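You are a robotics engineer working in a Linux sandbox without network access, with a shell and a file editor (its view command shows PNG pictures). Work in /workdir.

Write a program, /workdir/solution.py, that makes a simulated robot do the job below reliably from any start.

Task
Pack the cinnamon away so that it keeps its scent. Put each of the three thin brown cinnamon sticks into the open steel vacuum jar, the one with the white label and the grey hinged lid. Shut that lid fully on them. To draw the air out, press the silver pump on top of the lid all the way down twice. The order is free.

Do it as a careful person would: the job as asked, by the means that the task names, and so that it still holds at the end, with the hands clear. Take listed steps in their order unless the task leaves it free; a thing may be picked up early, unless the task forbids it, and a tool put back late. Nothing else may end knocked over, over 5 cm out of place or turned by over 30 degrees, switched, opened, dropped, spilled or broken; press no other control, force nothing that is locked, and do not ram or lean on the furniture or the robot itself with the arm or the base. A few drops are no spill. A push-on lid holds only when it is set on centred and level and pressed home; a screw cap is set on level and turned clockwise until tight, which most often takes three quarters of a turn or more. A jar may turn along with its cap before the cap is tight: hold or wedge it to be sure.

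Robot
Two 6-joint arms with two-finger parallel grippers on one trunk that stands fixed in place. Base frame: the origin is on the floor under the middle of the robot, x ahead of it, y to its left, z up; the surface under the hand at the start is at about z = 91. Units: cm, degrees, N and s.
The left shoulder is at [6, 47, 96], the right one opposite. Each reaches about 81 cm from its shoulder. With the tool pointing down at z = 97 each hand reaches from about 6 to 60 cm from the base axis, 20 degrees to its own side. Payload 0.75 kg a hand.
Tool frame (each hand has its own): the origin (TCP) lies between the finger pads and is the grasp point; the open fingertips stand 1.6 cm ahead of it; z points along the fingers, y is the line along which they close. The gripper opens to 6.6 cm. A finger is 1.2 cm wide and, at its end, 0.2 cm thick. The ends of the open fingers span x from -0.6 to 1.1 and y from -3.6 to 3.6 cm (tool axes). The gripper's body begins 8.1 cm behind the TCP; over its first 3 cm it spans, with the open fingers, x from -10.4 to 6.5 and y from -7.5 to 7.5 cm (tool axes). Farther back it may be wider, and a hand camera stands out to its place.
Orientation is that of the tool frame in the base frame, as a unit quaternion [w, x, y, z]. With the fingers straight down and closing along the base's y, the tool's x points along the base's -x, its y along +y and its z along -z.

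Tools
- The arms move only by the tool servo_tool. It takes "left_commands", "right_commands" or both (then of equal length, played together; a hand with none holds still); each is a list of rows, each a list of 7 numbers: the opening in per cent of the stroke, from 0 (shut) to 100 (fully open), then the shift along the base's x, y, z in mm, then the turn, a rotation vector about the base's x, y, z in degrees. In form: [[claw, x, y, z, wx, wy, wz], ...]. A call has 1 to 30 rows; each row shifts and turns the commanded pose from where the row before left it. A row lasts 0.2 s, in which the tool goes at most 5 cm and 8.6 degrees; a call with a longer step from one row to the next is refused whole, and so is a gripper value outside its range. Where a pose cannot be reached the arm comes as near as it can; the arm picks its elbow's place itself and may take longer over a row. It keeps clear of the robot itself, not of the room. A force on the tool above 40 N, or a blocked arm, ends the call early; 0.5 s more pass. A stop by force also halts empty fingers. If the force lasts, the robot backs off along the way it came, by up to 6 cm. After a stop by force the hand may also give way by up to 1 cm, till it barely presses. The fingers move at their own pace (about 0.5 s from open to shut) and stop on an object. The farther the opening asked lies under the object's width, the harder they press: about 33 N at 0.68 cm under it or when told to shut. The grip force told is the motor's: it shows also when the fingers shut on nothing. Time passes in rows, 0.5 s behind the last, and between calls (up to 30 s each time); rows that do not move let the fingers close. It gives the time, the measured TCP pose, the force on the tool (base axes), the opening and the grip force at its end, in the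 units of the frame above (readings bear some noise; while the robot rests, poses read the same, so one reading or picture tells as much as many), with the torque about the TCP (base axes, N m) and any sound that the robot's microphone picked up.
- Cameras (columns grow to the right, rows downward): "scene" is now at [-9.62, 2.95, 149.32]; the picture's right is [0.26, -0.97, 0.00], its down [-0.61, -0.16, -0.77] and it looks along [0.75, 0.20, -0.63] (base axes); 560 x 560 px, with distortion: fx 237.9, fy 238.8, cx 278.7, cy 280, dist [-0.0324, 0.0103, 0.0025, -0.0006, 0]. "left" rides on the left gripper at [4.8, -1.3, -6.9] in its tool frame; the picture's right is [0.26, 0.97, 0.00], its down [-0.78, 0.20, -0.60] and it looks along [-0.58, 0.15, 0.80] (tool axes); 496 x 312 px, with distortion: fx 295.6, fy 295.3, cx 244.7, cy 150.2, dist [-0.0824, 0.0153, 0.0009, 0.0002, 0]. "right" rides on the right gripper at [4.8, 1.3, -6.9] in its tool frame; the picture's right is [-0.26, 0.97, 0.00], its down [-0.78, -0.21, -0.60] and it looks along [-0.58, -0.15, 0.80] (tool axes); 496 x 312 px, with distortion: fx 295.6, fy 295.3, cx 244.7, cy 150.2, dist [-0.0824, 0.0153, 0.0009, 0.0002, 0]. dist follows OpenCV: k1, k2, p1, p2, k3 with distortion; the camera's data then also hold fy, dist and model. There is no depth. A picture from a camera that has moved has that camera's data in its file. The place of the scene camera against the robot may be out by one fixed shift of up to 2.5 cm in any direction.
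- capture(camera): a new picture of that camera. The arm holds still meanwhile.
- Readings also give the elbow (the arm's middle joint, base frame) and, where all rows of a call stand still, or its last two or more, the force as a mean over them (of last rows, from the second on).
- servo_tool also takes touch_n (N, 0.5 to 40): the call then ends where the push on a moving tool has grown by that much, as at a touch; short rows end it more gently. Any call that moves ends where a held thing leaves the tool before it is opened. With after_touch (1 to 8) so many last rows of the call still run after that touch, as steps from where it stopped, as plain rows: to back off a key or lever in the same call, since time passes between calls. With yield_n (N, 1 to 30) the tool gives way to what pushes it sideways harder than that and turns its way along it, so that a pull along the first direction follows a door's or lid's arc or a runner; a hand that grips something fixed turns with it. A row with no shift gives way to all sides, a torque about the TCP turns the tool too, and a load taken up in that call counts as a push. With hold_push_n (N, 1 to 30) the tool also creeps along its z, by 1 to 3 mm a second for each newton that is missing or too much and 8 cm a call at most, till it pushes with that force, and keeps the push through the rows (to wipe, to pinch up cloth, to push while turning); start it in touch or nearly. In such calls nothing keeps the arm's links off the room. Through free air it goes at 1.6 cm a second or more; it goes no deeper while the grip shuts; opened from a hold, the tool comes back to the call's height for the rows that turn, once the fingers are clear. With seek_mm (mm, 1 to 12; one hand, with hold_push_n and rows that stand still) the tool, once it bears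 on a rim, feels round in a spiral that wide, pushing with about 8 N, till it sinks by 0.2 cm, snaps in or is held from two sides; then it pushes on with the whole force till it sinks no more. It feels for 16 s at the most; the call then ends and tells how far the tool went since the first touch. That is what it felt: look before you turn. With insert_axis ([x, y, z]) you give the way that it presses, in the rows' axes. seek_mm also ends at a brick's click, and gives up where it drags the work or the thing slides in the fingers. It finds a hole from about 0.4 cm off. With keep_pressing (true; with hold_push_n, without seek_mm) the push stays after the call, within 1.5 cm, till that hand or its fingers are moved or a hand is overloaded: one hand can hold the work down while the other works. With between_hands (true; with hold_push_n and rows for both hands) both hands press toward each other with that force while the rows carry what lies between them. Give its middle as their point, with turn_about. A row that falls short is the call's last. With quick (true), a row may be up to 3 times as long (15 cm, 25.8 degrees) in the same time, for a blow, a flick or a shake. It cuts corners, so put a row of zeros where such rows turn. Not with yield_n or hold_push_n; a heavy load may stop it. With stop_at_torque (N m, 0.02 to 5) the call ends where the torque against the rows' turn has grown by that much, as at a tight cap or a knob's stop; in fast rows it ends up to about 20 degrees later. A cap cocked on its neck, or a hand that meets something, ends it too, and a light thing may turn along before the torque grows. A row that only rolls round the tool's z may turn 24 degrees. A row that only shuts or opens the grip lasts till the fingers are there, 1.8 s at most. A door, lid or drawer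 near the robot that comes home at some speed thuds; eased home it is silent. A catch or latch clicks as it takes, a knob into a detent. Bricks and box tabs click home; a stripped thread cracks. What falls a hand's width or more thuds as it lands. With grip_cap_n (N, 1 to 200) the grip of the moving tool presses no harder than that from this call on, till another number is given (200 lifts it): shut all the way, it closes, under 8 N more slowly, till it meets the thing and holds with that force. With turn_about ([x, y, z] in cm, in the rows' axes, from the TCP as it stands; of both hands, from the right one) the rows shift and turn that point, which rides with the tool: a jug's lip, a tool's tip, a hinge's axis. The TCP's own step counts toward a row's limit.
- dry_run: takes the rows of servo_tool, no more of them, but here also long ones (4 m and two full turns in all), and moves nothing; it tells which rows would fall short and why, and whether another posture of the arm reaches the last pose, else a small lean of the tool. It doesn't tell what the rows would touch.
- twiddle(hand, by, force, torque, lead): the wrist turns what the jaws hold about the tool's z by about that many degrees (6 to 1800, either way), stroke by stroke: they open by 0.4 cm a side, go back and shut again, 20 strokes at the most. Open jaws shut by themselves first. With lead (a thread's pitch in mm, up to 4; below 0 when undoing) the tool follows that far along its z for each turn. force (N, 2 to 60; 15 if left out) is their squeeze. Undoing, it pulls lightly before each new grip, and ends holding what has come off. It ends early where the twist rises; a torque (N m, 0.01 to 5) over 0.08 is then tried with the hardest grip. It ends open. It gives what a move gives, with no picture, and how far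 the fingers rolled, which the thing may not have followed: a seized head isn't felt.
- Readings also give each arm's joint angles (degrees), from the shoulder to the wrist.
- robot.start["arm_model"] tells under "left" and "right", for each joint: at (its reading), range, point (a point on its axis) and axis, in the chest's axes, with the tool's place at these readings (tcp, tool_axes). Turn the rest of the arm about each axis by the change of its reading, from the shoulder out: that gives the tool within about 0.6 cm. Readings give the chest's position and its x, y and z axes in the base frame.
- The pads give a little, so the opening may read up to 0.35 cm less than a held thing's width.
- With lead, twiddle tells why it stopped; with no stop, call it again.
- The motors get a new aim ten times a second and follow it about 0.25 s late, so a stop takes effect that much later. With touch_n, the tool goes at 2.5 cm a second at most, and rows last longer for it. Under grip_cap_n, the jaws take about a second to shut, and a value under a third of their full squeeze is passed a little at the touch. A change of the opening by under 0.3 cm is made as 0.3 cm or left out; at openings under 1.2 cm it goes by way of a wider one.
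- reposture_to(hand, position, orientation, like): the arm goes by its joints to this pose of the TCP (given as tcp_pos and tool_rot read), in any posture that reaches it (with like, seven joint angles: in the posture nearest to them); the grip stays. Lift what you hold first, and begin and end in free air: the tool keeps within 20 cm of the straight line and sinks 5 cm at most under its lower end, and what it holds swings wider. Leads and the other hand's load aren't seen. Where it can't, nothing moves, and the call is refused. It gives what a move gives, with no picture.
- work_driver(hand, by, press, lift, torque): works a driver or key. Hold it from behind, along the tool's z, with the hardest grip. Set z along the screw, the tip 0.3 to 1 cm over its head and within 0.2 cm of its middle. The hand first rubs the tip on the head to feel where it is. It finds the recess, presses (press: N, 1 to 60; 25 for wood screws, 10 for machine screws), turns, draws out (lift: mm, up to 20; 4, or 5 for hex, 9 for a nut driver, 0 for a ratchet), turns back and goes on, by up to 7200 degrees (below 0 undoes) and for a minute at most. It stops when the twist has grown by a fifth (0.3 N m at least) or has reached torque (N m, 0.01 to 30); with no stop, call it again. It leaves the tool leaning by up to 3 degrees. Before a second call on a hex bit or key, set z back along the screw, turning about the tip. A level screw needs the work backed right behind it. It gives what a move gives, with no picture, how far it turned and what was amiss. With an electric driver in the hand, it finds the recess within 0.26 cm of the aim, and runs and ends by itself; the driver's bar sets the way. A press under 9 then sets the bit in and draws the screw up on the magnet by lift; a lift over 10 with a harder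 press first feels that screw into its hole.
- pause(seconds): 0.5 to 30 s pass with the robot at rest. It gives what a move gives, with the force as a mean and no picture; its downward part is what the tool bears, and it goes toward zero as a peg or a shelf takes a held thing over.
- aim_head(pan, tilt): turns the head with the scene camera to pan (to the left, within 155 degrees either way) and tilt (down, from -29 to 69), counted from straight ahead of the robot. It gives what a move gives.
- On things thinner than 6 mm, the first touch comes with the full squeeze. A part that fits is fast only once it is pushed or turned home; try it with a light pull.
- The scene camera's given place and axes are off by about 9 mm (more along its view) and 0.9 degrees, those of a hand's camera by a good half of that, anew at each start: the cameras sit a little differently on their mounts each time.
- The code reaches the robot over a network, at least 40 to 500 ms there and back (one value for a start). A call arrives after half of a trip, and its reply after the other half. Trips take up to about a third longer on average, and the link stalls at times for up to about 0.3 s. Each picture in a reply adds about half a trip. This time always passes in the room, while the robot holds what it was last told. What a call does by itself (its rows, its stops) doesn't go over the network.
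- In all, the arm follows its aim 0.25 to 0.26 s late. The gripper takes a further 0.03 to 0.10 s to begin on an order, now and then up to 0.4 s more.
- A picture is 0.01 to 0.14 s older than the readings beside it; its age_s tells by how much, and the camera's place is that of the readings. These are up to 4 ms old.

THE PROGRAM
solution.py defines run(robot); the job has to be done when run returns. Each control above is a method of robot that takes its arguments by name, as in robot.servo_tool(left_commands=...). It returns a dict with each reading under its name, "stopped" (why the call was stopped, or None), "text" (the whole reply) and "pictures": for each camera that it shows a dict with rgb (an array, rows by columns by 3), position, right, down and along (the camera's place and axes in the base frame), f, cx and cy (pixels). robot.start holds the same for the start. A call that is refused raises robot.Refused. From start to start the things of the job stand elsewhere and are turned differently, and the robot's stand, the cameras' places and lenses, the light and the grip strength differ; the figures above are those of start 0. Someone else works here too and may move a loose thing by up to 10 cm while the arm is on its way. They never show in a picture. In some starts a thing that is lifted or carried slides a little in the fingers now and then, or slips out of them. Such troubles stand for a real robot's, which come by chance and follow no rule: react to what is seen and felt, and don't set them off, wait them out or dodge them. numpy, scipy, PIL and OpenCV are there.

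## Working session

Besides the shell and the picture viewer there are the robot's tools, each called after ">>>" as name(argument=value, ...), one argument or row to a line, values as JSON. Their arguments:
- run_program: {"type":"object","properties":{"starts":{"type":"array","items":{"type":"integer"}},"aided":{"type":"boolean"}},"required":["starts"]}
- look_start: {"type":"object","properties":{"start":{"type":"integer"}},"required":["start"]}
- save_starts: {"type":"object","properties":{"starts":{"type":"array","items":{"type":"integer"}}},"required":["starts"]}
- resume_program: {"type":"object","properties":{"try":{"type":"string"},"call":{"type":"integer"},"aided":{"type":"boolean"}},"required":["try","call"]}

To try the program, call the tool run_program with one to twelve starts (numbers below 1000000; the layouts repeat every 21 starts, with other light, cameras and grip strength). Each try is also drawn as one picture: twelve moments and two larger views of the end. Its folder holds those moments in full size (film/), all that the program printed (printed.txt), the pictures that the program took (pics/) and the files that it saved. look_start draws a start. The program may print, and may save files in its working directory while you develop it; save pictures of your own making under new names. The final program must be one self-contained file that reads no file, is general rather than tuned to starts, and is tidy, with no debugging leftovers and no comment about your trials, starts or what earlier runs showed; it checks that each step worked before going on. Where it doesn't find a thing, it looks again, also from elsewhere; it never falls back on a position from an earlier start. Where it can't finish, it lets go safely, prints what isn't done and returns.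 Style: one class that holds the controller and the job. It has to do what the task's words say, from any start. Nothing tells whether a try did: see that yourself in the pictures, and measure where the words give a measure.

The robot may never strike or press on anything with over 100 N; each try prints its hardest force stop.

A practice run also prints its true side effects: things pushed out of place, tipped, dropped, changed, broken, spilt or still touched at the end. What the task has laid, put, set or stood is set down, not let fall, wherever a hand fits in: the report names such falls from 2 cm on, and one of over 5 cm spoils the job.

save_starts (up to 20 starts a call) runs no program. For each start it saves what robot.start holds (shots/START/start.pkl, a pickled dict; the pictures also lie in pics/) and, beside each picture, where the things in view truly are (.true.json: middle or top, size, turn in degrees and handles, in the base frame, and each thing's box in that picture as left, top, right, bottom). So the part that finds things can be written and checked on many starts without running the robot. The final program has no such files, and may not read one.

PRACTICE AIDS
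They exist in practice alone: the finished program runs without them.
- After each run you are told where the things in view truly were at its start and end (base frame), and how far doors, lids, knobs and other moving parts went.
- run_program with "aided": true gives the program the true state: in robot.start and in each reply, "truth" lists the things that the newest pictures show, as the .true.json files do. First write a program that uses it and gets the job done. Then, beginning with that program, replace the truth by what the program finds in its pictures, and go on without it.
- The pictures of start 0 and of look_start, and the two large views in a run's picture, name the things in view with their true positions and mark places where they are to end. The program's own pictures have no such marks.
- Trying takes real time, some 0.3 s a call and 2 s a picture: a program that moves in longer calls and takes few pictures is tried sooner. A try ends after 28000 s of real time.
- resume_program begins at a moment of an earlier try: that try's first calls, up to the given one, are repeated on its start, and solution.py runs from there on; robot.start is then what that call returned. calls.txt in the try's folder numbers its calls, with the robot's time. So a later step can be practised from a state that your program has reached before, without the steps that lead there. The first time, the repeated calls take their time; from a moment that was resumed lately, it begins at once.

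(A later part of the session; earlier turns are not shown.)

```bash
cd /workdir; mkdir -p dev; cat > dev/list.py <<'E'
import json,pickle,sys,glob
for s in range(int(sys.argv[1]),int(sys.argv[2])):
    d=pickle.load(open(f'shots/{s}/start.pkl','rb'))
    th={}
    for f in glob.glob(f'shots/{s}/pics/*.true.json'):
        for t in json.load(open(f))['things']:
            th[(t['name'],tuple(t['centre']))]=t
    print('==',s,d['head pan, tilt'],d['left_tcp_pos'],d['right_tcp_pos'],d['chest position'],d['pictures']['scene']['position'], d['pictures']['scene']['f'],d['pictures']['left']['f'],d['pictures']['right']['f'])
    o=[]
    for k,t in sorted(th.items()):
        if 'cinn' in k[0] or 'jar' in k[0]:
            print('  ',{a:b for a,b in t.items() if a not in('box','moves','tilt')})
        else: o.append(f"{k[0]}{list(k[1])}")
    print('     ',o)
E
python3 dev/list.py 0 22 | cut -c1-700
```

```text
== 0 [14.9, 39.4] [30.06, 46.97, 115.76] [30.02, -47.01, 115.82] [-0.02, -0.0, 96.02] [ -9.62   2.95 149.32] 237.9 295.6 295.6
   {'name': 'cinnamon stick', 'centre': [42.7, -14.6, 91.4], 'size': [1.1, 7.0, 0.9], 'yaw': -4.0, 'foot_top_z': [91.0, 91.9]}
   {'name': 'cinnamon stick', 'centre': [46.1, 19.4, 91.4], 'size': [1.1, 7.0, 0.9], 'yaw': -30.0, 'foot_top_z': [91.0, 91.9]}
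   {'name': 'cinnamon stick', 'centre': [46.7, 34.4, 91.4], 'size': [1.1, 7.0, 0.9], 'yaw': -54.0, 'foot_top_z': [91.0, 91.9]}
   {'name': 'vacuum jar', 'centre': [37.1, 4.5, 97.5], 'size': [11.6, 11.2, 13.0], 'yaw': -87.0, 'foot_top_z': [91.0, 104.0]}
   {'name': 'vacuum jar lid', 'centre': [46.2, 4.9, 109.6], 'handles': [[48.3, 5.0, 116.0]], 'axis': [-0.05, 1.0, 0.0], 'pivot': [43.2, 4.8, 104.1], 'now': 110.0, 'shut_open': [0.0, 110.0]}
      ['bread board[38.5, -37.0, 91.6]', 'bread slice[38.3, -43.5, 92.9]', 'bread slice[38.3, -30.5, 92.9]', 'plate drawer[50.3, -46.1, 76.6]', 'sponge[38.0, 40.0, 92.5]', 'toaster[65.2, -40.0, 100.5]', 'toaster browning dial[51.2, -43.0, 94.8]', 'toaster cancel button[51.5, -37.0, 94.8]', 'toaster lever[62.1, -40.0, 103.6]']
== 1 [5.7, 42.6] [30.06, 46.98, 115.77] [30.06, -47.0, 115.8] [0.01, -0.01, 96.01] [ -9.66   1.1  148.68] 288.6 295.6 295.6
   {'name': 'cinnamon stick', 'centre': [32.8, -17.5, 91.4], 'size': [1.1, 7.0, 0.9], 'yaw': 91.0, 'foot_top_z': [91.0, 91.9]}
   {'name': 'cinnamon stick', 'centre': [35.7, 15.6, 91.4], 'size': [1.1, 7.0, 0.9], 'yaw': 12.0, 'foot_top_z': [91.0, 91.9]}
   {'name': 'cinnamon stick', 'centre': [45.2, 15.4, 91.4], 'size': [1.1, 7.0, 0.9], 'yaw': 103.0, 'foot_top_z': [91.0, 91.9]}
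   {'name': 'vacuum jar', 'centre': [36.9, 0.2, 97.5], 'size': [11.6, 11.2, 13.0], 'yaw': -53.0, 'foot_top_z': [91.0, 104.0]}
   {'name': 'vacuum jar lid', 'centre': [44.1, 5.7, 109.6], 'handles': [[45.8, 7.0, 116.0]], 'axis': [-0.61, 0.8, 0.0], 'pivot': [41.8, 3.9, 104.1], 'now': 110.0, 'shut_open': [0.0, 110.0]}
      ['bread board[38.5, -37.0, 91.6]', 'bread slice[38.3, -43.5, 92.9]', 'bread slice[38.3, -30.5, 92.9]', 'plate drawer[50.3, -46.1, 76.6]', 'sponge[38.0, 40.0, 92.5]', 'toaster[65.2, -40.0, 100.5]', 'toaster browning dial[51.2, -43.0, 94.8]', 'toaster cancel button[51.5, -37.0, 94.8]', 'toaster lever[62.1, -40.0, 103.6]']
== 2 [9.5, 36.6] [30.04, 46.99, 115.85] [30.03, -47.01, 115.82] [-0.0, 0.01, 96.02] [ -9.11   1.94 149.9 ] 293.3 295.6 295.6
   {'name': 'cinnamon stick', 'centre': [32.8, 22.4, 91.4], 'size': [1.1, 7.0, 0.9], 'yaw': 130.0, 'foot_top_z': [91.0, 91.9]}
   {'name': 'cinnamon stick', 'centre': [40.5, -19.1, 91.4], 'size': [1.1, 7.0, 0.9], 'yaw': -68.0, 'foot_top_z': [91.0, 91.9]}
   {'name': 'cinnamon stick', 'centre': [43.1, 13.0, 91.4], 'size': [1.1, 7.0, 0.9], 'yaw': -110.0, 'foot_top_z': [91.0, 91.9]}
   {'name': 'vacuum jar', 'centre': [38.0, -7.3, 97.5], 'size': [11.6, 11.2, 13.0], 'yaw': -65.0, 'foot_top_z': [91.0, 104.0]}
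   {'name': 'vacuum jar lid', 'centre': [46.3, -3.5, 109.6], 'handles': [[48.2, -2.6, 116.0]], 'axis': [-0.42, 0.91, 0.0], 'pivot': [43.5, -4.8, 104.1], 'now': 110.0, 'shut_open': [0.0, 110.0]}
      ['bread board[38.5, -37.0, 91.6]', 'bread slice[38.3, -43.5, 92.9]', 'bread slice[38.3, -30.5, 92.9]', 'plate drawer[50.3, -46.1, 76.6]', 'sponge[38.0, 40.0, 92.5]', 'toaster[65.2, -40.0, 100.5]', 'toaster browning dial[51.2, -43.0, 94.8]', 'toaster cancel button[51.5, -37.0, 94.8]', 'toaster lever[62.1, -40.0, 103.6]']
== 3 [-10.5, 40.5] [30.06, 47.03, 115.84] [30.05, -47.0, 115.86] [-0.02, -0.0, 95.99] [ -9.55  -2.06 149.09] 277.6 295.6 295.6
   {'name': 'cinnamon stick', 'centre': [38.2, 12.9, 91.4], 'size': [1.1, 7.0, 0.9], 'yaw': -82.0, 'foot_top_z': [91.0, 91.9]}
   {'name': 'cinnamon stick', 'centre': [38.7, 3.7, 91.4], 'size': [1.1, 7.0, 0.9], 'yaw': -96.0, 'foot_top_z': [91.0, 91.9]}
   {'name': 'cinnamon stick', 'centre': [44.8, -17.7, 91.4], 'size': [1.1, 7.0, 0.9], 'yaw': 9.0, 'foot_top_z': [91.0, 91.9]}
   {'name': 'vacuum jar', 'centre': [36.5, -9.1, 97.5], 'size': [11.6, 11.2, 13.0], 'yaw': -92.0, 'foot_top_z': [91.0, 104.0]}
   {'name': 'vacuum jar lid', 'centre': [45.6, -9.5, 109.6], 'handles': [[47.7, -9.6, 116.0]], 'axis': [0.04, 1.0, 0.0], 'pivot': [42.6, -9.4, 104.1], 'now': 110.0, 'shut_open': [0.0, 110.0]}
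      ['bread bin lid[69.8, 61.0, 104.8]', 'bread board[38.5, -42.0, 91.6]', 'bread slice[38.3, -48.5, 92.9]', 'bread slice[38.3, -35.5, 92.9]', 'plate drawer[50.3, -51.1, 76.6]', 'sponge[38.0, 35.0, 92.5]', 'spray bottle[43.0, 84.0, 104.5]', 'toaster[65.2, -45.0, 100.5]', 'toaster browning dial[51.2, -48.0, 94.8]', 'toaster cancel button[51.5, -42.0, 94.8]', 'toaster lever[62.1, -45.0, 103.6]']
== 4 [-4.7, 40.6] [30.06, 47.01, 115.81] [30.04, -47.02, 115.84] [-0.0, -0.0, 96.0] [ -9.4   -0.94 149.08] 229.1 295.6 295.6
   {'name': 'cinnamon stick', 'centre': [33.1, -14.3, 91.4], 'size': [1.1, 7.0, 0.9], 'yaw': -56.0, 'foot_top_z': [91.0, 91.9]}
   {'name': 'cinnamon stick', 'centre': [39.1, 24.9, 91.4], 'size': [1.1, 7.0, 0.9], 'yaw': 92.0, 'foot_top_z': [91.0, 91.9]}
   {'name': 'cinnamon stick', 'centre': [45.0, 13.1, 91.4], 'size': [1.1, 7.0, 0.9], 'yaw': 139.0, 'foot_top_z': [91.0, 91.9]}
   {'name': 'vacuum jar', 'centre': [36.9, 1.0, 97.5], 'size': [11.6, 11.2, 13.0], 'yaw': -76.0, 'foot_top_z': [91.0, 104.0]}
   {'name': 'vacuum jar lid', 'centre': [45.7, 3.2, 109.6], 'handles': [[47.7, 3.7, 116.0]], 'axis': [-0.24, 0.97, 0.0], 'pivot': [42.8, 2.5, 104.1], 'now': 110.0, 'shut_open': [0.0, 110.0]}
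      ['bread board[38.5, -37.0, 91.6]', 'bread slice[38.3, -43.5, 92.9]', 'bread slice[38.3, -30.5, 92.9]', 'plate drawer[50.3, -46.1, 76.6]', 'sponge[38.0, 40.0, 92.5]', 'toaster[65.2, -40.0, 100.5]', 'toaster browning dial[51.2, -43.0, 94.8]', 'toaster cancel button[51.5, -37.0, 94.8]', 'toaster lever[62.1, -40.0, 103.6]']
== 5 [6.9, 43.3] [30.0, 47.02, 115.81] [30.04, -47.07, 115.84] [-0.01, -0.0, 95.99] [ -9.77   1.32 148.56] 250.1 295.6 295.6
   {'name': 'cinnamon stick', 'centre': [40.0, 17.6, 91.4], 'size': [1.1, 7.0, 0.9], 'yaw': 54.0, 'foot_top_z': [91.0, 91.9]}
   {'name': 'cinnamon stick', 'centre': [43.2, -9.7, 91.4], 'size': [1.1, 7.0, 0.9], 'yaw': -61.0, 'foot_top_z': [91.0, 91.9]}
   {'name': 'cinnamon stick', 'centre': [50.2, 24.2, 91.4], 'size': [1.1, 7.0, 0.9], 'yaw': 131.0, 'foot_top_z': [91.0, 91.9]}
   {'name': 'vacuum jar', 'centre': [40.9, 0.9, 97.5], 'size': [11.6, 11.2, 13.0], 'yaw': 178.0, 'foot_top_z': [91.0, 104.0]}
   {'name': 'vacuum jar lid', 'centre': [40.6, -8.2, 109.6], 'handles': [[40.6, -10.3, 116.0]], 'axis': [1.0, -0.03, 0.0], 'pivot': [40.7, -5.2, 104.1], 'now': 110.0, 'shut_open': [0.0, 110.0]}
   {'name': 'vacuum jar pump', 'centre': [40.6, -11.5, 108.3], 'handles': [[40.5, -11.9, 108.2]], 'axis': [0.03, 0.94, 0.34], 'now': -0.0, 'shut_open': [0.0, 2.0]}
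      ['bread board[43.5, -32.0, 91.6]', 'bread slice[43.3, -38.5, 92.9]', 'bread slice[43.3, -25.5, 92.9]', 'dishwasher power button[37.2, 29.1, 77.1]', 'sponge[43.0, 45.0, 92.5]', 'toaster browning dial[56.2, -38.0, 94.8]', 'toaster lever[67.1, -35.0, 103.6]']
== 6 [-3.6, 38.8] [30.06, 47.03, 115.77] [30.04, -47.0, 115.81] [0.01, -0.0, 95.99] [ -9.2   -0.73 149.44] 266.8 295.6 295.6
   {'name': 'cinnamon stick', 'centre': [33.4, -18.3, 91.4], 'size': [1.1, 7.0, 0.9], 'yaw': 139.0, 'foot_top_z': [91.0, 91.9]}
   {'name': 'cinnamon stick', 'centre': [34.3, 3.9, 91.4], 'size': [1.1, 7.0, 0.9], 'yaw': 107.0, 'foot_top_z': [91.0, 91.9]}
   {'name': 'cinnamon stick', 'centre': [37.7, 24.8, 91.4], 'size': [1.1, 7.0, 0.9], 'yaw': 24.0, 'foot_top_z': [91.0, 91.9]}
   {'name': 'vacuum jar', 'centre': [38.6, -6.0, 97.5], 'size': [11.6, 11.2, 13.0], 'yaw': -176.0, 'foot_top_z': [91.0, 104.0]}
   {'name': 'vacuum jar lid', 'centre': [39.2, -15.1, 109.6], 'handles': [[39.3, -17.1, 116.0]], 'axis': [1.0, 0.06, 0.0], 'pivot': [39.0, -12.1, 104.1], 'now': 110.0, 'shut_open': [0.0, 110.0]}
      ['bread board[38.5, -37.0, 91.6]', 'bread slice[38.3, -43.5, 92.9]', 'bread slice[38.3, -30.5, 92.9]', 'plate drawer[50.3, -46.1, 76.6]', 'sponge[38.0, 40.0, 92.5]', 'toaster[65.2, -40.0, 100.5]', 'toaster browning dial[51.2, -43.0, 94.8]', 'toaster cancel button[51.5, -37.0, 94.8]', 'toaster lever[62.1, -40.0, 103.6]']
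== 7 [6.3, 33.2] [30.03, 46.99, 115.79] [30.02, -47.06, 115.85] [-0.01, -0.01, 96.02] [ -8.71   1.32 150.6 ] 222.5 295.6 295.6
   {'name': 'cinnamon stick', 'centre': [37.9, -17.4, 91.4], 'size': [1.1, 7.0, 0.9], 'yaw': -28.0, 'foot_top_z': [91.0, 91.9]}
   {'name': 'cinnamon stick', 'centre': [45.7, 22.8, 91.4], 'size': [1.1, 7.0, 0.9], 'yaw': -87.0, 'foot_top_z': [91.0, 91.9]}
   {'name': 'cinnamon stick', 'centre': [46.9, 15.1, 91.4], 'size': [1.1, 7.0, 0.9], 'yaw': 28.0, 'foot_top_z': [91.0, 91.9]}
   {'name': 'vacuum jar', 'centre': [40.3, -0.8, 97.5], 'size': [11.6, 11.2, 13.0], 'yaw': 6.0, 'foot_top_z': [91.0, 104.0]}
   {'name': 'vacuum jar lid', 'centre': [39.4, 8.3, 109.6], 'handles': [[39.2, 10.3, 116.0]], 'axis': [-0.99, -0.1, 0.0], 'pivot': [39.7, 5.3, 104.1], 'now': 110.0, 'shut_open': [0.0, 110.0]}
   {'name': 'vacuum jar pump', 'centre': [39.0, 11.6, 108.3], 'handles': [[39.0, 11.9, 108.2]], 'axis': [0.1, -0.93, 0.34], 'now': -0.0, 'shut_open': [0.0, 2.0]}
      ['bread board[38.5, -42.0, 91.6]', 'bread slice[38.3, -48.5, 92.9]', 'bread slice[38.3, -35.5, 92.9]', 'sponge[38.0, 35.0, 92.5]', 'spray bottle[43.0, 84.0, 104.5]', 'spray bottle trigger[46.2, 85.8, 113.5]', 'toaster[65.2, -45.0, 100.5]', 'toaster browning dial[51.2, -48.0, 94.8]', 'toaster cancel button[51.5, -42.0, 94.8]', 'toaster lever[62.1, -45.0, 103.6]']
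== 8 [2.0, 42.9] [30.04, 46.99, 115.83] [30.01, -47.08, 115.87] [-0.0, 0.01, 96.0] [ -9.65   0.4  148.63] 250.3 295.6 295.6
   {'name': 'cinnamon stick', 'centre': [37.0, -20.8, 91.4], 'size': [1.1, 7.0, 0.9], 'yaw': 90.0, 'foot_top_z': [91.0, 91.9]}
   {'name': 'cinnamon stick', 'centre': [41.2, 23.9, 91.4], 'size': [1.1, 7.0, 0.9], 'yaw': 25.0, 'foot_top_z': [91.0, 91.9]}
   {'name': 'cinnamon stick', 'centre': [46.3, 3.8, 91.4], 'size': [1.1, 7.0, 0.9], 'yaw': -66.0, 'foot_top_z': [91.0, 91.9]}
   {'name': 'vacuum jar', 'centre': [39.3, -10.4, 97.5], 'size': [11.6, 11.2, 13.0], 'yaw': -37.0, 'foot_top_z': [91.0, 104.0]}
   {'name': 'vacuum jar lid', 'centre': [44.8, -3.1, 109.6], 'handles': [[46.0, -1.5, 116.0]], 'axis': [-0.8, 0.6, 0.0], 'pivot': [43.0, -5.5, 104.1], 'now': 110.0, 'shut_open': [0.0, 110.0]}
      ['bread board[38.5, -37.0, 91.6]', 'bread slice[38.3, -43.5, 92.9]', 'bread slice[38.3, -30.5, 92.9]', 'plate drawer[50.3, -46.1, 76.6]', 'sponge[38.0, 40.0, 92.5]', 'toaster[65.2, -40.0, 100.5]', 'toaster browning dial[51.2, -43.0, 94.8]', 'toaster cancel button[51.5, -37.0, 94.8]', 'toaster lever[62.1, -40.0, 103.6]']
== 9 [6.7, 40.0] [30.03, 47.05, 115.81] [30.05, -47.0, 115.88] [-0.0, 0.01, 96.0] [ -9.39   1.32 149.2 ] 277.6 295.6 295.6
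   {'name': 'cinnamon stick', 'centre': [38.8, -15.4, 91.4], 'size': [1.1, 7.0, 0.9], 'yaw': 94.0, 'foot_top_z': [91.0, 91.9]}
   {'name': 'cinnamon stick', 'centre': [44.1, 13.7, 91.4], 'size': [1.1, 7.0, 0.9], 'yaw': -119.0, 'foot_top_z': [91.0, 91.9]}
   {'name': 'cinnamon stick', 'centre': [46.0, 26.1, 91.4], 'size': [1.1, 7.0, 0.9], 'yaw': -59.0, 'foot_top_z': [91.0, 91.9]}
   {'name': 'vacuum jar', 'centre': [40.9, 0.6, 97.5], 'size': [11.6, 11.2, 13.0], 'yaw': 63.0, 'foot_top_z': [91.0, 104.0]}
   {'name': 'vacuum jar lid', 'centre': [32.8, 4.7, 109.6], 'handles': [[30.9, 5.6, 116.0]], 'axis': [-0.45, -0.89, 0.0], 'pivot': [35.4, 3.3, 104.1], 'now': 110.0, 'shut_open': [0.0, 110.0]}
   {'name': 'vacuum jar pump', 'centre': [29.8, 6.2, 108.3], 'handles': [[29.5, 6.3, 108.2]], 'axis': [0.84, -0.42, 0.34], 'now': -0.0, 'shut_open': [0.0, 2.0]}
      ['air release button[33.0, 9.0, 110.5]', 'bread board[43.5, -32.0, 91.6]', 'bread slice[43.3, -38.5, 92.9]', 'bread slice[43.3, -25.5, 92.9]', 'chickpea pot[31.9, -84.0, 95.2]', 'dishwasher power button[37.2, 29.1, 77.1]', 'sponge[43.0, 45.0, 92.5]', 'toaster browning dial[56.2, -38.0, 94.8]', 'toaster lever[67.1, -35.0, 103.6]']
== 10 [7.2, 43.2] [30.06, 46.95, 115.83] [30.0, -46.95, 115.83] [0.01, 0.01, 96.01] [ -9.76   1.39 148.58] 269.7 295.6 295.6
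   {'name': 'cinnamon stick', 'centre': [32.7, 20.0, 91.4], 'size': [1.1, 7.0, 0.9], 'yaw': 174.0, 'foot_top_z': [91.0, 91.9]}
   {'name': 'cinnamon stick', 'centre': [39.3, 25.6, 91.4], 'size': [1.1, 7.0, 0.9], 'yaw': 50.0, 'foot_top_z': [91.0, 91.9]}
   {'name': 'cinnamon stick', 'centre': [47.2, -12.0, 91.4], 'size': [1.1, 7.0, 0.9], 'yaw': -62.0, 'foot_top_z': [91.0, 91.9]}
   {'name': 'vacuum jar', 'centre': [36.0, 1.6, 97.5], 'size': [11.6, 11.2, 13.0], 'yaw': -159.0, 'foot_top_z': [91.0, 104.0]}
   {'name': 'vacuum jar lid', 'centre': [39.3, -6.9, 109.6], 'handles': [[40.0, -8.8, 116.0]], 'axis': [0.93, 0.36, 0.0], 'pivot': [38.2, -4.1, 104.1], 'now': 110.0, 'shut_open': [0.0, 110.0]}
      ['bread board[38.5, -32.0, 91.6]', 'bread slice[38.3, -38.5, 92.9]', 'bread slice[38.3, -25.5, 92.9]', 'dishwasher program dial[31.3, 23.3, 77.7]', 'plate drawer[50.3, -41.1, 76.6]', 'sponge[38.0, 45.0, 92.5]', 'toaster[65.2, -35.0, 100.5]', 'toaster browning dial[51.2, -38.0, 94.8]', 'toaster lever[62.1, -35.0, 103.6]']
== 11 [16.3, 40.2] [30.03, 47.02, 115.86] [30.05, -46.99, 115.85] [-0.01, -0.01, 95.99] [ -9.78   3.2  149.16] 293.8 295.6 295.6
   {'name': 'cinnamon stick', 'centre': [32.0, 32.6, 91.4], 'size': [1.1, 7.0, 0.9], 'yaw': -179.0, 'foot_top_z': [91.0, 91.9]}
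   {'name': 'cinnamon stick', 'centre': [43.2, -4.3, 91.4], 'size': [1.1, 7.0, 0.9], 'yaw': 92.0, 'foot_top_z': [91.0, 91.9]}
   {'name': 'cinnamon stick', 'centre': [45.0, 33.1, 91.4], 'size': [1.1, 7.0, 0.9], 'yaw': -49.0, 'foot_top_z': [91.0, 91.9]}
   {'name': 'vacuum jar', 'centre': [38.5, 8.5, 97.5], 'size': [11.6, 11.2, 13.0], 'yaw': -110.0, 'foot_top_z': [91.0, 104.0]}
   {'name': 'vacuum jar lid', 'centre': [47.1, 5.4, 109.6], 'handles': [[49.0, 4.7, 116.0]], 'axis': [0.34, 0.94, 0.0], 'pivot': [44.2, 6.4, 104.1], 'now': 110.0, 'shut_open': [0.0, 110.0]}
      ['bread board[38.5, -32.0, 91.6]', 'bread slice[38.3, -38.5, 92.9]', 'bread slice[38.3, -25.5, 92.9]', 'dishwasher program dial[31.3, 23.3, 77.7]', 'plate drawer[50.3, -41.1, 76.6]', 'sponge[38.0, 45.0, 92.5]', 'toaster[65.2, -35.0, 100.5]', 'toaster browning dial[51.2, -38.0, 94.8]', 'toaster cancel button[51.5, -32.0, 94.8]', 'toaster lever[62.1, -35.0, 103.6]']
== 12 [-5.5, 51.8] [30.03, 46.97, 115.8] [30.05, -46.99, 115.81] [-0.0, 0.0, 96.0] [-10.87  -0.95 147.01] 220.1 295.6 295.6
   {'name': 'cinnamon stick', 'centre': [33.4, 27.9, 91.4], 'size': [1.1, 7.0, 0.9], 'yaw': -102.0, 'foot_top_z': [91.0, 91.9]}
   {'name': 'cinnamon stick', 'centre': [42.4, 9.4, 91.4], 'size': [1.1, 7.0, 0.9], 'yaw': 53.0, 'foot_top_z': [91.0, 91.9]}
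   {'name': 'vacuum jar', 'centre': [37.1, -7.3, 97.5], 'size': [11.6, 11.2, 13.0], 'yaw': -120.0, 'foot_top_z': [91.0, 104.0]}
   {'name': 'vacuum jar lid', 'centre': [44.9, -11.9, 109.6], 'handles': [[46.7, -13.0, 116.0]], 'axis': [0.51, 0.86, 0.0], 'pivot': [42.4, -10.4, 104.1], 'now': 110.0, 'shut_open': [0.0, 110.0]}
      ['bread board[38.5, -37.0, 91.6]', 'bread slice[38.3, -43.5, 92.9]', 'bread slice[38.3, -30.5, 92.9]', 'plate drawer[50.3, -46.1, 76.6]', 'sponge[38.0, 40.0, 92.5]', 'toaster[65.2, -40.0, 100.5]', 'toaster browning dial[51.2, -43.0, 94.8]', 'toaster cancel button[51.5, -37.0, 94.8]', 'toaster lever[62.1, -40.0, 103.6]']
== 13 [-6.5, 37.4] [30.04, 47.03, 115.84] [30.03, -47.03, 115.79] [0.0, -0.01, 96.01] [ -9.11  -1.31 149.72] 239.3 295.6 295.6
   {'name': 'cinnamon stick', 'centre': [31.6, 14.5, 91.4], 'size': [1.1, 7.0, 0.9], 'yaw': 12.0, 'foot_top_z': [91.0, 91.9]}
   {'name': 'cinnamon stick', 'centre': [33.3, -24.9, 91.4], 'size': [1.1, 7.0, 0.9], 'yaw': -75.0, 'foot_top_z': [91.0, 91.9]}
   {'name': 'cinnamon stick', 'centre': [38.6, 5.6, 91.4], 'size': [1.1, 7.0, 0.9], 'yaw': -51.0, 'foot_top_z': [91.0, 91.9]}
   {'name': 'vacuum jar', 'centre': [41.3, -5.6, 97.5], 'size': [11.6, 11.2, 13.0], 'yaw': -106.0, 'foot_top_z': [91.0, 104.0]}
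   {'name': 'vacuum jar lid', 'centre': [50.1, -8.1, 109.6], 'handles': [[52.1, -8.6, 116.0]], 'axis': [0.27, 0.96, 0.0], 'pivot': [47.2, -7.3, 104.1], 'now': 110.0, 'shut_open': [0.0, 110.0]}
      ['bread board[38.5, -57.0, 91.6]', 'bread slice[38.3, -63.5, 92.9]', 'bread slice[38.3, -50.5, 92.9]', 'soap pump head[59.9, 69.4, 108.0]', 'sponge[38.0, 20.0, 92.5]', 'spray bottle[43.0, 69.0, 104.5]', 'spray bottle trigger[46.2, 70.8, 113.5]', 'toaster[65.2, -60.0, 100.5]', 'toaster browning dial[51.2, -63.0, 94.8]', 'toaster cancel button[51.5, -57.0, 94.8]', 'toaster lever[62.1, -60.0, 103.6]']
== 14 [-4.7, 48.1] [30.04, 46.97, 115.78] [30.0, -47.01, 115.82] [-0.0, 0.0, 95.98] [-10.34  -0.85 147.66] 244.8 295.6 295.6
   {'name': 'cinnamon stick', 'centre': [32.5, 18.5, 91.4], 'size': [1.1, 7.0, 0.9], 'yaw': 31.0, 'foot_top_z': [91.0, 91.9]}
   {'name': 'cinnamon stick', 'centre': [39.3, 11.0, 91.4], 'size': [1.1, 7.0, 0.9], 'yaw': 157.0, 'foot_top_z': [91.0, 91.9]}
   {'name': 'cinnamon stick', 'centre': [42.5, -16.9, 91.4], 'size': [1.1, 7.0, 0.9], 'yaw': -119.0, 'foot_top_z': [91.0, 91.9]}
   {'name': 'vacuum jar', 'centre': [39.0, -6.7, 97.5], 'size': [11.6, 11.2, 13.0], 'yaw': -166.0, 'foot_top_z': [91.0, 104.0]}
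   {'name': 'vacuum jar lid', 'centre': [41.2, -15.5, 109.6], 'handles': [[41.7, -17.5, 116.0]], 'axis': [0.97, 0.24, 0.0], 'pivot': [40.5, -12.6, 104.1], 'now': 110.0, 'shut_open': [0.0, 110.0]}
      ['bread board[38.5, -37.0, 91.6]', 'bread slice[38.3, -43.5, 92.9]', 'bread slice[38.3, -30.5, 92.9]', 'plate drawer[50.3, -46.1, 76.6]', 'sponge[38.0, 40.0, 92.5]', 'toaster[65.2, -40.0, 100.5]', 'toaster browning dial[51.2, -43.0, 94.8]', 'toaster cancel button[51.5, -37.0, 94.8]', 'toaster lever[62.1, -40.0, 103.6]']
== 15 [8.4, 48.9] [30.02, 47.0, 115.81] [30.05, -46.98, 115.85] [0.02, -0.0, 95.99] [-10.53   1.5  147.52] 236.9 295.6 295.6
   {'name': 'cinnamon stick', 'centre': [38.0, -4.7, 91.4], 'size': [1.1, 7.0, 0.9], 'yaw': -84.0, 'foot_top_z': [91.0, 91.9]}
   {'name': 'cinnamon stick', 'centre': [42.5, 31.4, 91.4], 'size': [1.1, 7.0, 0.9], 'yaw': -74.0, 'foot_top_z': [91.0, 91.9]}
   {'name': 'cinnamon stick', 'centre': [49.8, 23.1, 91.4], 'size': [1.1, 7.0, 0.9], 'yaw': 154.0, 'foot_top_z': [91.0, 91.9]}
   {'name': 'vacuum jar', 'centre': [44.6, 8.4, 97.5], 'size': [11.6, 11.2, 13.0], 'yaw': -3.0, 'foot_top_z': [91.0, 104.0]}
   {'name': 'vacuum jar lid', 'centre': [45.1, 17.5, 109.6], 'handles': [[45.2, 19.6, 116.0]], 'axis': [-1.0, 0.06, 0.0], 'pivot': [45.0, 14.5, 104.1], 'now': 110.0, 'shut_open': [0.0, 110.0]}
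   {'name': 'vacuum jar pump', 'centre': [45.3, 20.8, 108.3], 'handles': [[45.3, 21.2, 108.2]], 'axis': [-0.05, -0.94, 0.34], 'now': -0.0, 'shut_open': [0.0, 2.0]}
      ['bread board[43.5, -37.0, 91.6]', 'bread slice[43.3, -43.5, 92.9]', 'bread slice[43.3, -30.5, 92.9]', 'sponge[43.0, 40.0, 92.5]', 'toaster[70.2, -40.0, 100.5]', 'toaster browning dial[56.2, -43.0, 94.8]', 'toaster cancel button[56.5, -37.0, 94.8]', 'toaster lever[67.1, -40.0, 103.6]']
== 16 [23.0, 39.6] [30.0, 46.97, 115.79] [30.04, -47.02, 115.83] [-0.01, -0.0, 95.99] [-10.16   4.46 149.29] 219.3 295.6 295.6
   {'name': 'cinnamon stick', 'centre': [37.6, -2.5, 91.4], 'size': [1.1, 7.0, 0.9], 'yaw': -31.0, 'foot_top_z': [91.0, 91.9]}
   {'name': 'cinnamon stick', 'centre': [41.7, 35.7, 91.4], 'size': [1.1, 7.0, 0.9], 'yaw': -128.0, 'foot_top_z': [91.0, 91.9]}
   {'name': 'cinnamon stick', 'centre': [45.2, 25.3, 91.4], 'size': [1.1, 7.0, 0.9], 'yaw': 127.0, 'foot_top_z': [91.0, 91.9]}
   {'name': 'vacuum jar', 'centre': [37.8, 8.7, 97.5], 'size': [11.6, 11.2, 13.0], 'yaw': -89.0, 'foot_top_z': [91.0, 104.0]}
   {'name': 'vacuum jar lid', 'centre': [46.9, 8.8, 109.6], 'handles': [[49.0, 8.8, 116.0]], 'axis': [-0.01, 1.0, 0.0], 'pivot': [43.9, 8.8, 104.1], 'now': 110.0, 'shut_open': [0.0, 110.0]}
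      ['bread board[38.5, -32.0, 91.6]', 'bread slice[38.3, -38.5, 92.9]', 'bread slice[38.3, -25.5, 92.9]', 'dishwasher program dial[31.3, 23.3, 77.7]', 'plate drawer[50.3, -41.1, 76.6]', 'sponge[38.0, 45.0, 92.5]', 'toaster[65.2, -35.0, 100.5]', 'toaster browning dial[51.2, -38.0, 94.8]', 'toaster lever[62.1, -35.0, 103.6]']
== 17 [5.8, 34.4] [30.08, 47.02, 115.8] [30.07, -47.04, 115.83] [-0.0, 0.0, 95.99] [ -8.81   1.22 150.35] 249.6 295.6 295.6
   {'name': 'cinnamon stick', 'centre': [32.5, 20.3, 91.4], 'size': [1.1, 7.0, 0.9], 'yaw': -149.0, 'foot_top_z': [91.0, 91.9]}
   {'name': 'cinnamon stick', 'centre': [43.0, 12.5, 91.4], 'size': [1.1, 7.0, 0.9], 'yaw': -137.0, 'foot_top_z': [91.0, 91.9]}
   {'name': 'cinnamon stick', 'centre': [45.5, -16.1, 91.4], 'size': [1.1, 7.0, 0.9], 'yaw': -28.0, 'foot_top_z': [91.0, 91.9]}
   {'name': 'vacuum jar', 'centre': [36.6, -0.5, 97.5], 'size': [11.6, 11.2, 13.0], 'yaw': -77.0, 'foot_top_z': [91.0, 104.0]}
   {'name': 'vacuum jar lid', 'centre': [45.5, 1.5, 109.6], 'handles': [[47.5, 1.9, 116.0]], 'axis': [-0.22, 0.98, 0.0], 'pivot': [42.6, 0.8, 104.1], 'now': 110.0, 'shut_open': [0.0, 110.0]}
      ['bread bin lid[69.8, 56.0, 104.8]', 'bread board[38.5, -47.0, 91.6]', 'bread slice[38.3, -53.5, 92.9]', 'bread slice[38.3, -40.5, 92.9]', 'sponge[38.0, 30.0, 92.5]', 'spray bottle[43.0, 79.0, 104.5]', 'spray bottle trigger[46.2, 80.8, 113.5]', 'toaster[65.2, -50.0, 100.5]', 'toaster browning dial[51.2, -53.0, 94.8]', 'toaster cancel button[51.5, -47.0, 94.8]', 'toaster lever[62.1, -50.0, 103.6]']
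== 18 [-0.9, 47.4] [30.03, 47.02, 115.84] [30.04, -46.96, 115.82] [-0.01, 0.01, 96.01] [-10.21  -0.17 147.8 ] 264.8 295.6 295.6
   {'name': 'cinnamon stick', 'centre': [30.9, -17.6, 91.4], 'size': [1.1, 7.0, 0.9], 'yaw': 9.0, 'foot_top_z': [91.0, 91.9]}
   {'name': 'cinnamon stick', 'centre': [32.1, 29.3, 91.4], 'size': [1.1, 7.0, 0.9], 'yaw': -162.0, 'foot_top_z': [91.0, 91.9]}
   {'name': 'cinnamon stick', 'centre': [35.6, 15.1, 91.4], 'size': [1.1, 7.0, 0.9], 'yaw': -107.0, 'foot_top_z': [91.0, 91.9]}
   {'name': 'vacuum jar', 'centre': [40.3, -1.0, 97.5], 'size': [11.6, 11.2, 13.0], 'yaw': -115.0, 'foot_top_z': [91.0, 104.0]}
   {'name': 'vacuum jar lid', 'centre': [48.6, -4.8, 109.6], 'handles': [[50.5, -5.7, 116.0]], 'axis': [0.42, 0.91, 0.0], 'pivot': [45.8, -3.5, 104.1], 'now': 110.0, 'shut_open': [0.0, 110.0]}
      ['bread bin lid[69.8, 56.0, 104.8]', 'bread board[38.5, -47.0, 91.6]', 'bread slice[38.3, -53.5, 92.9]', 'bread slice[38.3, -40.5, 92.9]', 'sponge[38.0, 30.0, 92.5]', 'spray bottle[43.0, 79.0, 104.5]', 'toaster[65.2, -50.0, 100.5]', 'toaster browning dial[51.2, -53.0, 94.8]', 'toaster cancel button[51.5, -47.0, 94.8]', 'toaster lever[62.1, -50.0, 103.6]']
== 19 [-1.7, 37.0] [30.02, 47.05, 115.82] [30.05, -47.0, 115.82] [0.0, 0.0, 95.99] [ -9.    -0.34 149.81] 276.2 295.6 295.6
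   {'name': 'cinnamon stick', 'centre': [41.7, 10.7, 91.4], 'size': [1.1, 7.0, 0.9], 'yaw': 76.0, 'foot_top_z': [91.0, 91.9]}
   {'name': 'cinnamon stick', 'centre': [43.9, -14.2, 91.4], 'size': [1.1, 7.0, 0.9], 'yaw': 104.0, 'foot_top_z': [91.0, 91.9]}
   {'name': 'cinnamon stick', 'centre': [50.2, 19.3, 91.4], 'size': [1.1, 7.0, 0.9], 'yaw': 170.0, 'foot_top_z': [91.0, 91.9]}
   {'name': 'vacuum jar', 'centre': [43.4, -1.9, 97.5], 'size': [11.6, 11.2, 13.0], 'yaw': -128.0, 'foot_top_z': [91.0, 104.0]}
   {'name': 'vacuum jar lid', 'centre': [50.6, -7.5, 109.6], 'handles': [[52.2, -8.7, 116.0]], 'axis': [0.61, 0.79, 0.0], 'pivot': [48.2, -5.6, 104.1], 'now': 110.0, 'shut_open': [0.0, 110.0]}
      ['bread board[43.5, -32.0, 91.6]', 'bread slice[43.3, -38.5, 92.9]', 'bread slice[43.3, -25.5, 92.9]', 'chickpea pot[31.9, -84.0, 95.2]', 'dishwasher power button[37.2, 29.1, 77.1]', 'sponge[43.0, 45.0, 92.5]', 'toaster browning dial[56.2, -38.0, 94.8]', 'toaster lever[67.1, -35.0, 103.6]']
== 20 [-2.0, 49.7] [30.04, 47.01, 115.78] [30.03, -46.98, 115.8] [0.02, -0.0, 96.01] [-10.54  -0.36 147.37] 286.6 295.6 295.6
   {'name': 'cinnamon stick', 'centre': [31.3, -8.0, 91.4], 'size': [1.1, 7.0, 0.9], 'yaw': -10.0, 'foot_top_z': [91.0, 91.9]}
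   {'name': 'cinnamon stick', 'centre': [34.2, 16.9, 91.4], 'size': [1.1, 7.0, 0.9], 'yaw': -20.0, 'foot_top_z': [91.0, 91.9]}
   {'name': 'cinnamon stick', 'centre': [39.1, 9.3, 91.4], 'size': [1.1, 7.0, 0.9], 'yaw': 171.0, 'foot_top_z': [91.0, 91.9]}
   {'name': 'vacuum jar', 'centre': [42.4, -8.8, 97.5], 'size': [11.6, 11.2, 13.0], 'yaw': 136.0, 'foot_top_z': [91.0, 104.0]}
   {'name': 'vacuum jar lid', 'centre': [36.0, -15.3, 109.6], 'handles': [[34.6, -16.8, 116.0]], 'axis': [0.71, -0.7, 0.0], 'pivot': [38.1, -13.2, 104.1], 'now': 110.0, 'shut_open': [0.0, 110.0]}
   {'name': 'vacuum jar pump', 'centre': [33.7, -17.7, 108.3], 'handles': [[33.4, -17.9, 108.2]], 'axis': [0.66, 0.67, 0.34], 'now': -0.0, 'shut_open': [0.0, 2.0]}
      ['air release button[32.0, -13.7, 110.5]', 'bread board[38.5, -37.0, 91.6]', 'bread slice[38.3, -43.5, 92.9]', 'bread slice[38.3, -30.5, 92.9]', 'plate drawer[50.3, -46.1, 76.6]', 'sponge[38.0, 40.0, 92.5]', 'toaster[65.2, -40.0, 100.5]', 'toaster browning dial[51.2, -43.0, 94.8]', 'toaster cancel button[51.5, -37.0, 94.8]', 'toaster lever[62.1, -40.0, 103.6]']
== 21 [0.1, 48.7] [30.06, 46.96, 115.78] [30.01, -47.03, 115.86] [0.01, -0.02, 96.0] [-1.0390e+01  1.0000e-02  1.4755e+02] 241.1 295.6 295.6
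   {'name': 'cinnamon stick', 'centre': [42.7, -14.6, 91.4], 'size': [1.1, 7.0, 0.9], 'yaw': -4.0, 'foot_top_z': [91.0, 91.9]}
   {'name': 'cinnamon stick', 'centre': [46.1, 19.4, 91.4], 'size': [1.1, 7.0, 0.9], 'yaw': -30.0, 'foot_top_z': [91.0, 91.9]}
   {'name': 'cinnamon stick', 'centre': [46.7, 34.4, 91.4], 'size': [1.1, 7.0, 0.9], 'yaw': -54.0, 'foot_top_z': [91.0, 91.9]}
   {'name': 'vacuum jar', 'centre': [37.1, 4.5, 97.5], 'size': [11.6, 11.2, 13.0], 'yaw': -87.0, 'foot_top_z': [91.0, 104.0]}
   {'name': 'vacuum jar lid', 'centre': [46.2, 4.9, 109.6], 'handles': [[48.3, 5.0, 116.0]], 'axis': [-0.05, 1.0, 0.0], 'pivot': [43.2, 4.8, 104.1], 'now': 110.0, 'shut_open': [0.0, 110.0]}
      ['bread board[38.5, -37.0, 91.6]', 'bread slice[38.3, -43.5, 92.9]', 'bread slice[38.3, -30.5, 92.9]', 'plate drawer[50.3, -46.1, 76.6]', 'sponge[38.0, 40.0, 92.5]', 'toaster[65.2, -40.0, 100.5]', 'toaster browning dial[51.2, -43.0, 94.8]', 'toaster cancel button[51.5, -37.0, 94.8]', 'toaster lever[62.1, -40.0, 103.6]']
```

```bash
cd /workdir; cat > dev/mont.py <<'E'
import pickle,cv2,numpy as np,json,sys
tiles=[]
for s in range(int(sys.argv[1]),int(sys.argv[2])):
    d=pickle.load(open(f'shots/{s}/start.pkl','rb'))
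    im=d['pictures']['scene']['rgb']
    th=json.load(open(f'shots/{s}/pics/000_scene.true.json'))['things']
    b=[t['box'] for t in th if t['name']=='vacuum jar'][0]
    cx,cy=(b[0]+b[2])//2,(b[1]+b[3])//2
    c=im[cy-90:cy+60,max(0,cx-130):max(0,cx-130)+240]
    c=cv2.resize(c,None,fx=2.2,fy=2.2,interpolation=cv2.INTER_CUBIC)
    cv2.putText(c,str(s),(5,20),0,0.7,(255,255,0),2)
    tiles.append(c)
while len(tiles)%3: tiles.append(tiles[0]*0)
m=np.vstack([np.hstack(tiles[i:i+3]) for i in range(0,len(tiles),3)])
cv2.imwrite('dev/m.png',m[...,::-1])
E
python3 dev/mont.py 0 12; cp dev/m.png dev/m1.png;  python3 dev/mont.py 12 21
```

```text
(no output)
```

View /workdir/dev/m1.png

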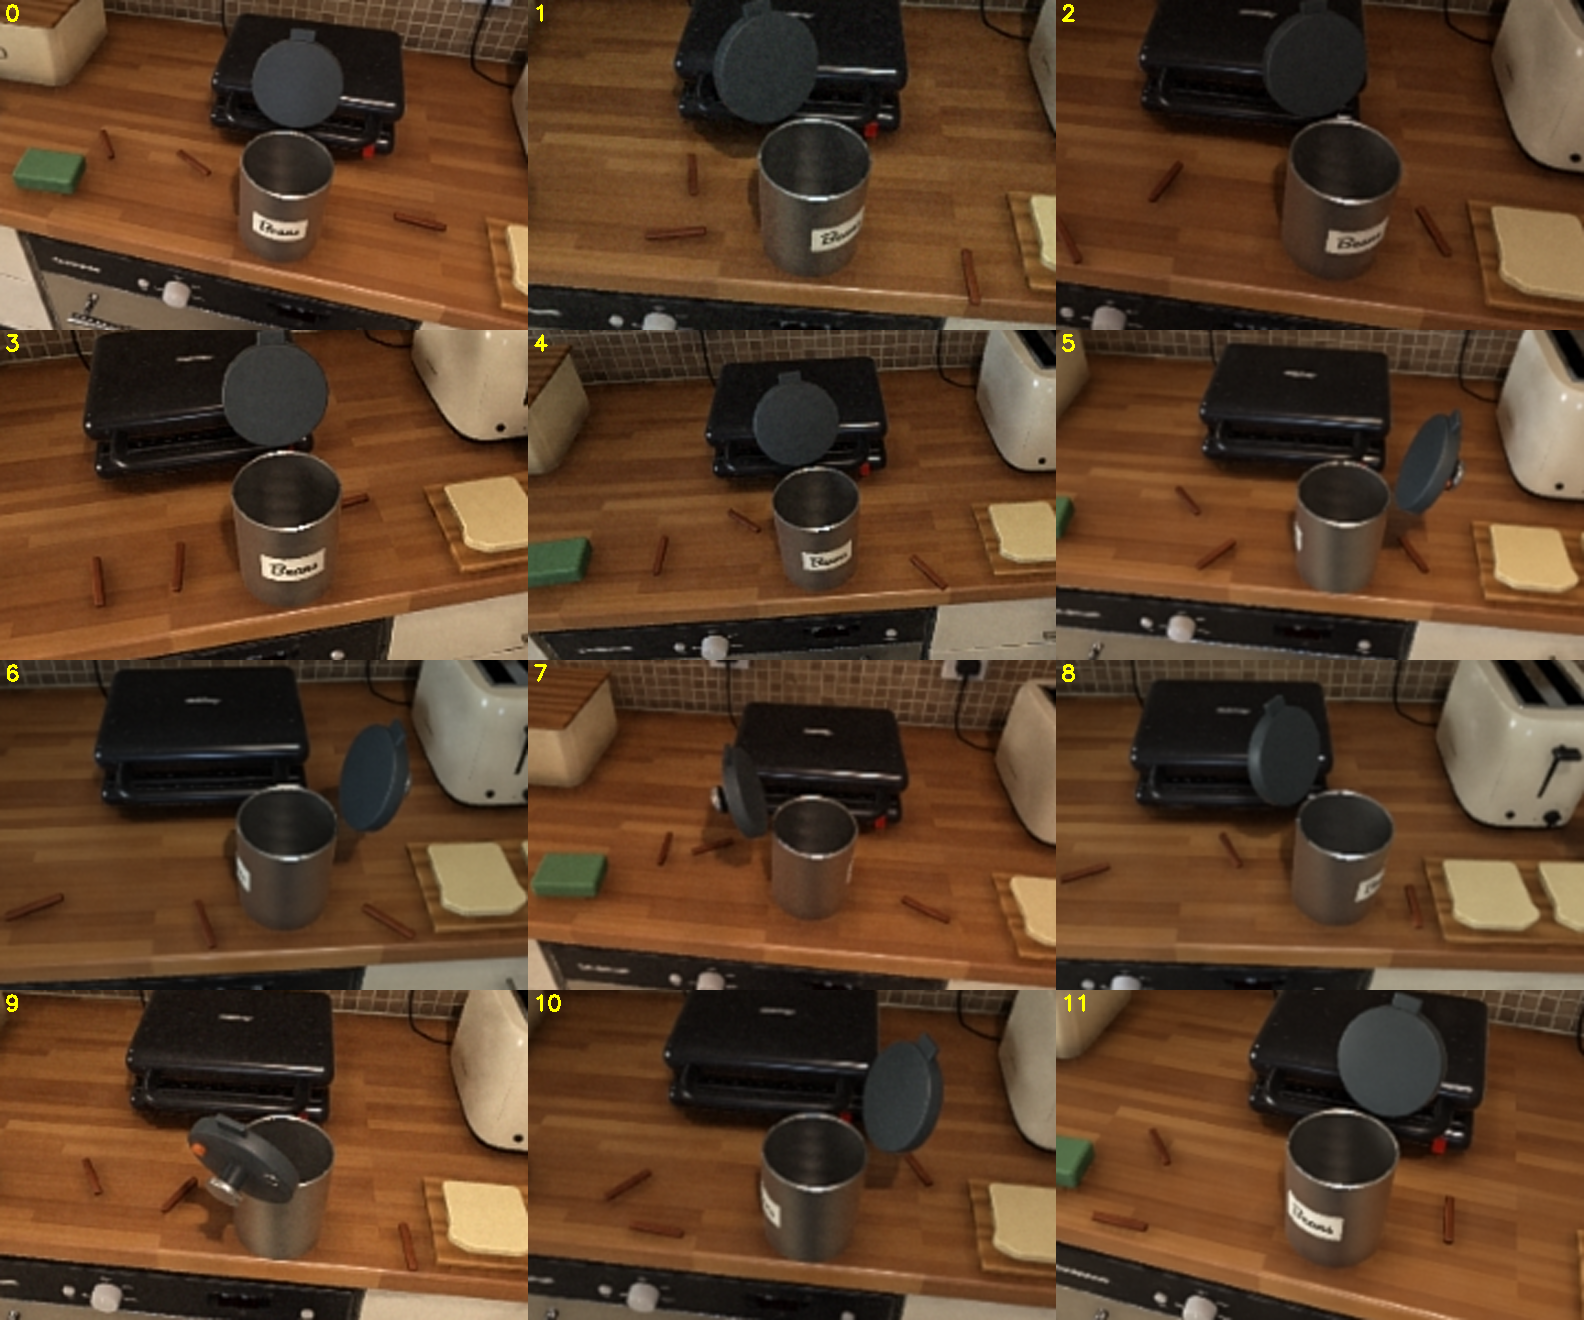

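View /workdir/dev/m.png

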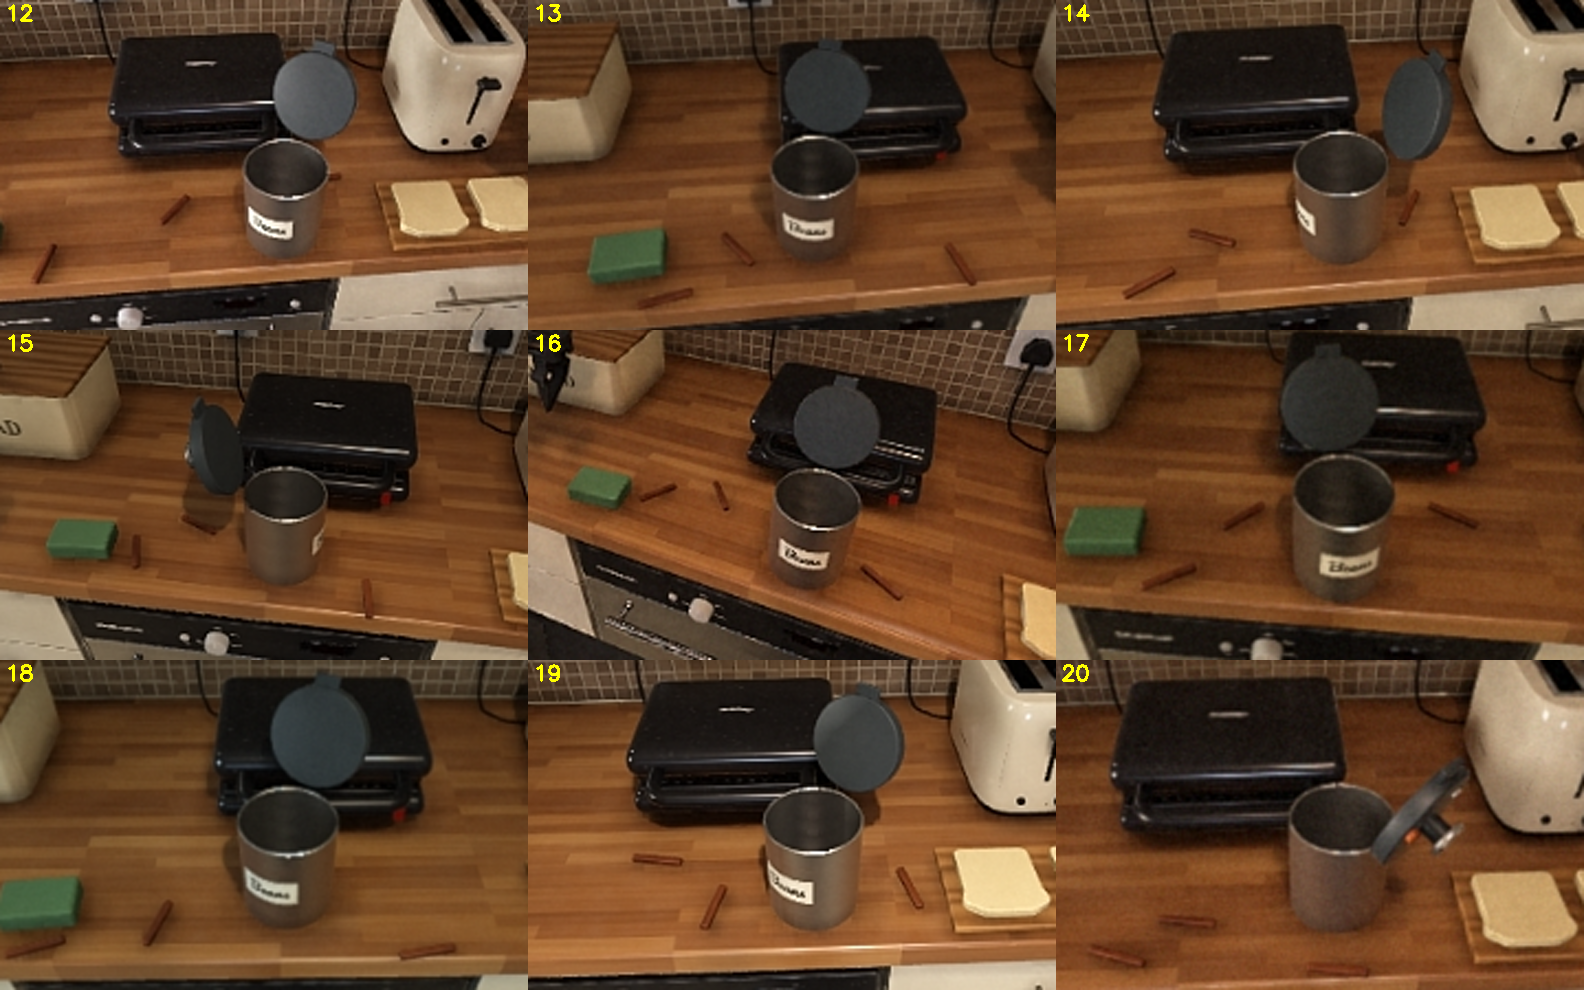

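```bash
cd /workdir; cat > solution.py <<'E'
import numpy as np, pickle
from scipy.spatial.transform import Rotation as Rot
def pose(r,h):
    q=r[h+'_tool_rot']; return np.array(r[h+'_tcp_pos']), Rot.from_quat([q[1],q[2],q[3],q[0]])
def frame(z,y):
    z=np.array(z,float);z/=np.linalg.norm(z);y=np.array(y,float);y-=z*(y@z);y/=np.linalg.norm(y)
    return Rot.from_matrix(np.c_[np.cross(y,z),y,z])
def run(robot):
    cmd={h:list(pose(robot.start,h)) for h in('left','right')}
    log=[]
    def go(h,p,R,g,show=False):
        p0,R0=cmd[h]; d=np.array(p)-p0; w=(R*R0.inv()).as_rotvec(degrees=True)
        n=int(max(np.linalg.norm(d)/3,np.linalg.norm(w)/7))+1
        r=robot.servo_tool(**{h+'_commands':[[g,*(d*10/n),*(w/n)]]*n})
        cmd[h]=[np.array(p,float),R]
        pm,Rm=pose(r,h)
        print(h,'err',(pm-p).round(2),(Rm*R.inv()).as_rotvec(degrees=True).round(1),r['stopped'],r[h+'_wrist_force'],r[h+'_grip_width'],r['t'],list(r['pictures']))
        if show: print(r['text']); print(r.keys())
        return r
    def cap(c):
        r=robot.capture(camera=c); log.append(r); return r
    go('left',[25,25,125],frame([0,-1,0],[0,0,1]),100,True)
    print(robot.dry_run(left_commands=[[100,400,0,0,0,0,0],[100,100,0,0,0,0,0]]))
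    go('left',[22,5,125],frame([0,-1,0],[0,0,1]),100)
    go('right',[22,-8,127],frame([0,1,0],[0,0,1]),100)
    print(cap('scene')['text']);cap('right');cap('left')
    go('left',[22,5,125],frame([0,-1,0],[1,0,0]),0)
    cap('scene');cap('right');cap('left')
    go('left',[22,5,125],frame([0,-1,0],[1,0,0]),15)
    cap('left')
    go('left',[22,5,125],frame([0,-1,0],[1,0,0]),50)
    cap('left')
    for i in range(3): go('left',[22,5,125],frame([0,-1,0],[1,0,0]),50)
    for i in range(3): go('left',[22,5,125-0.3*(i+1)],frame([0,-1,0],[1,0,0]),50)
    pickle.dump(log,open('log.pkl','wb'))
E
```

```text
(no output)
```

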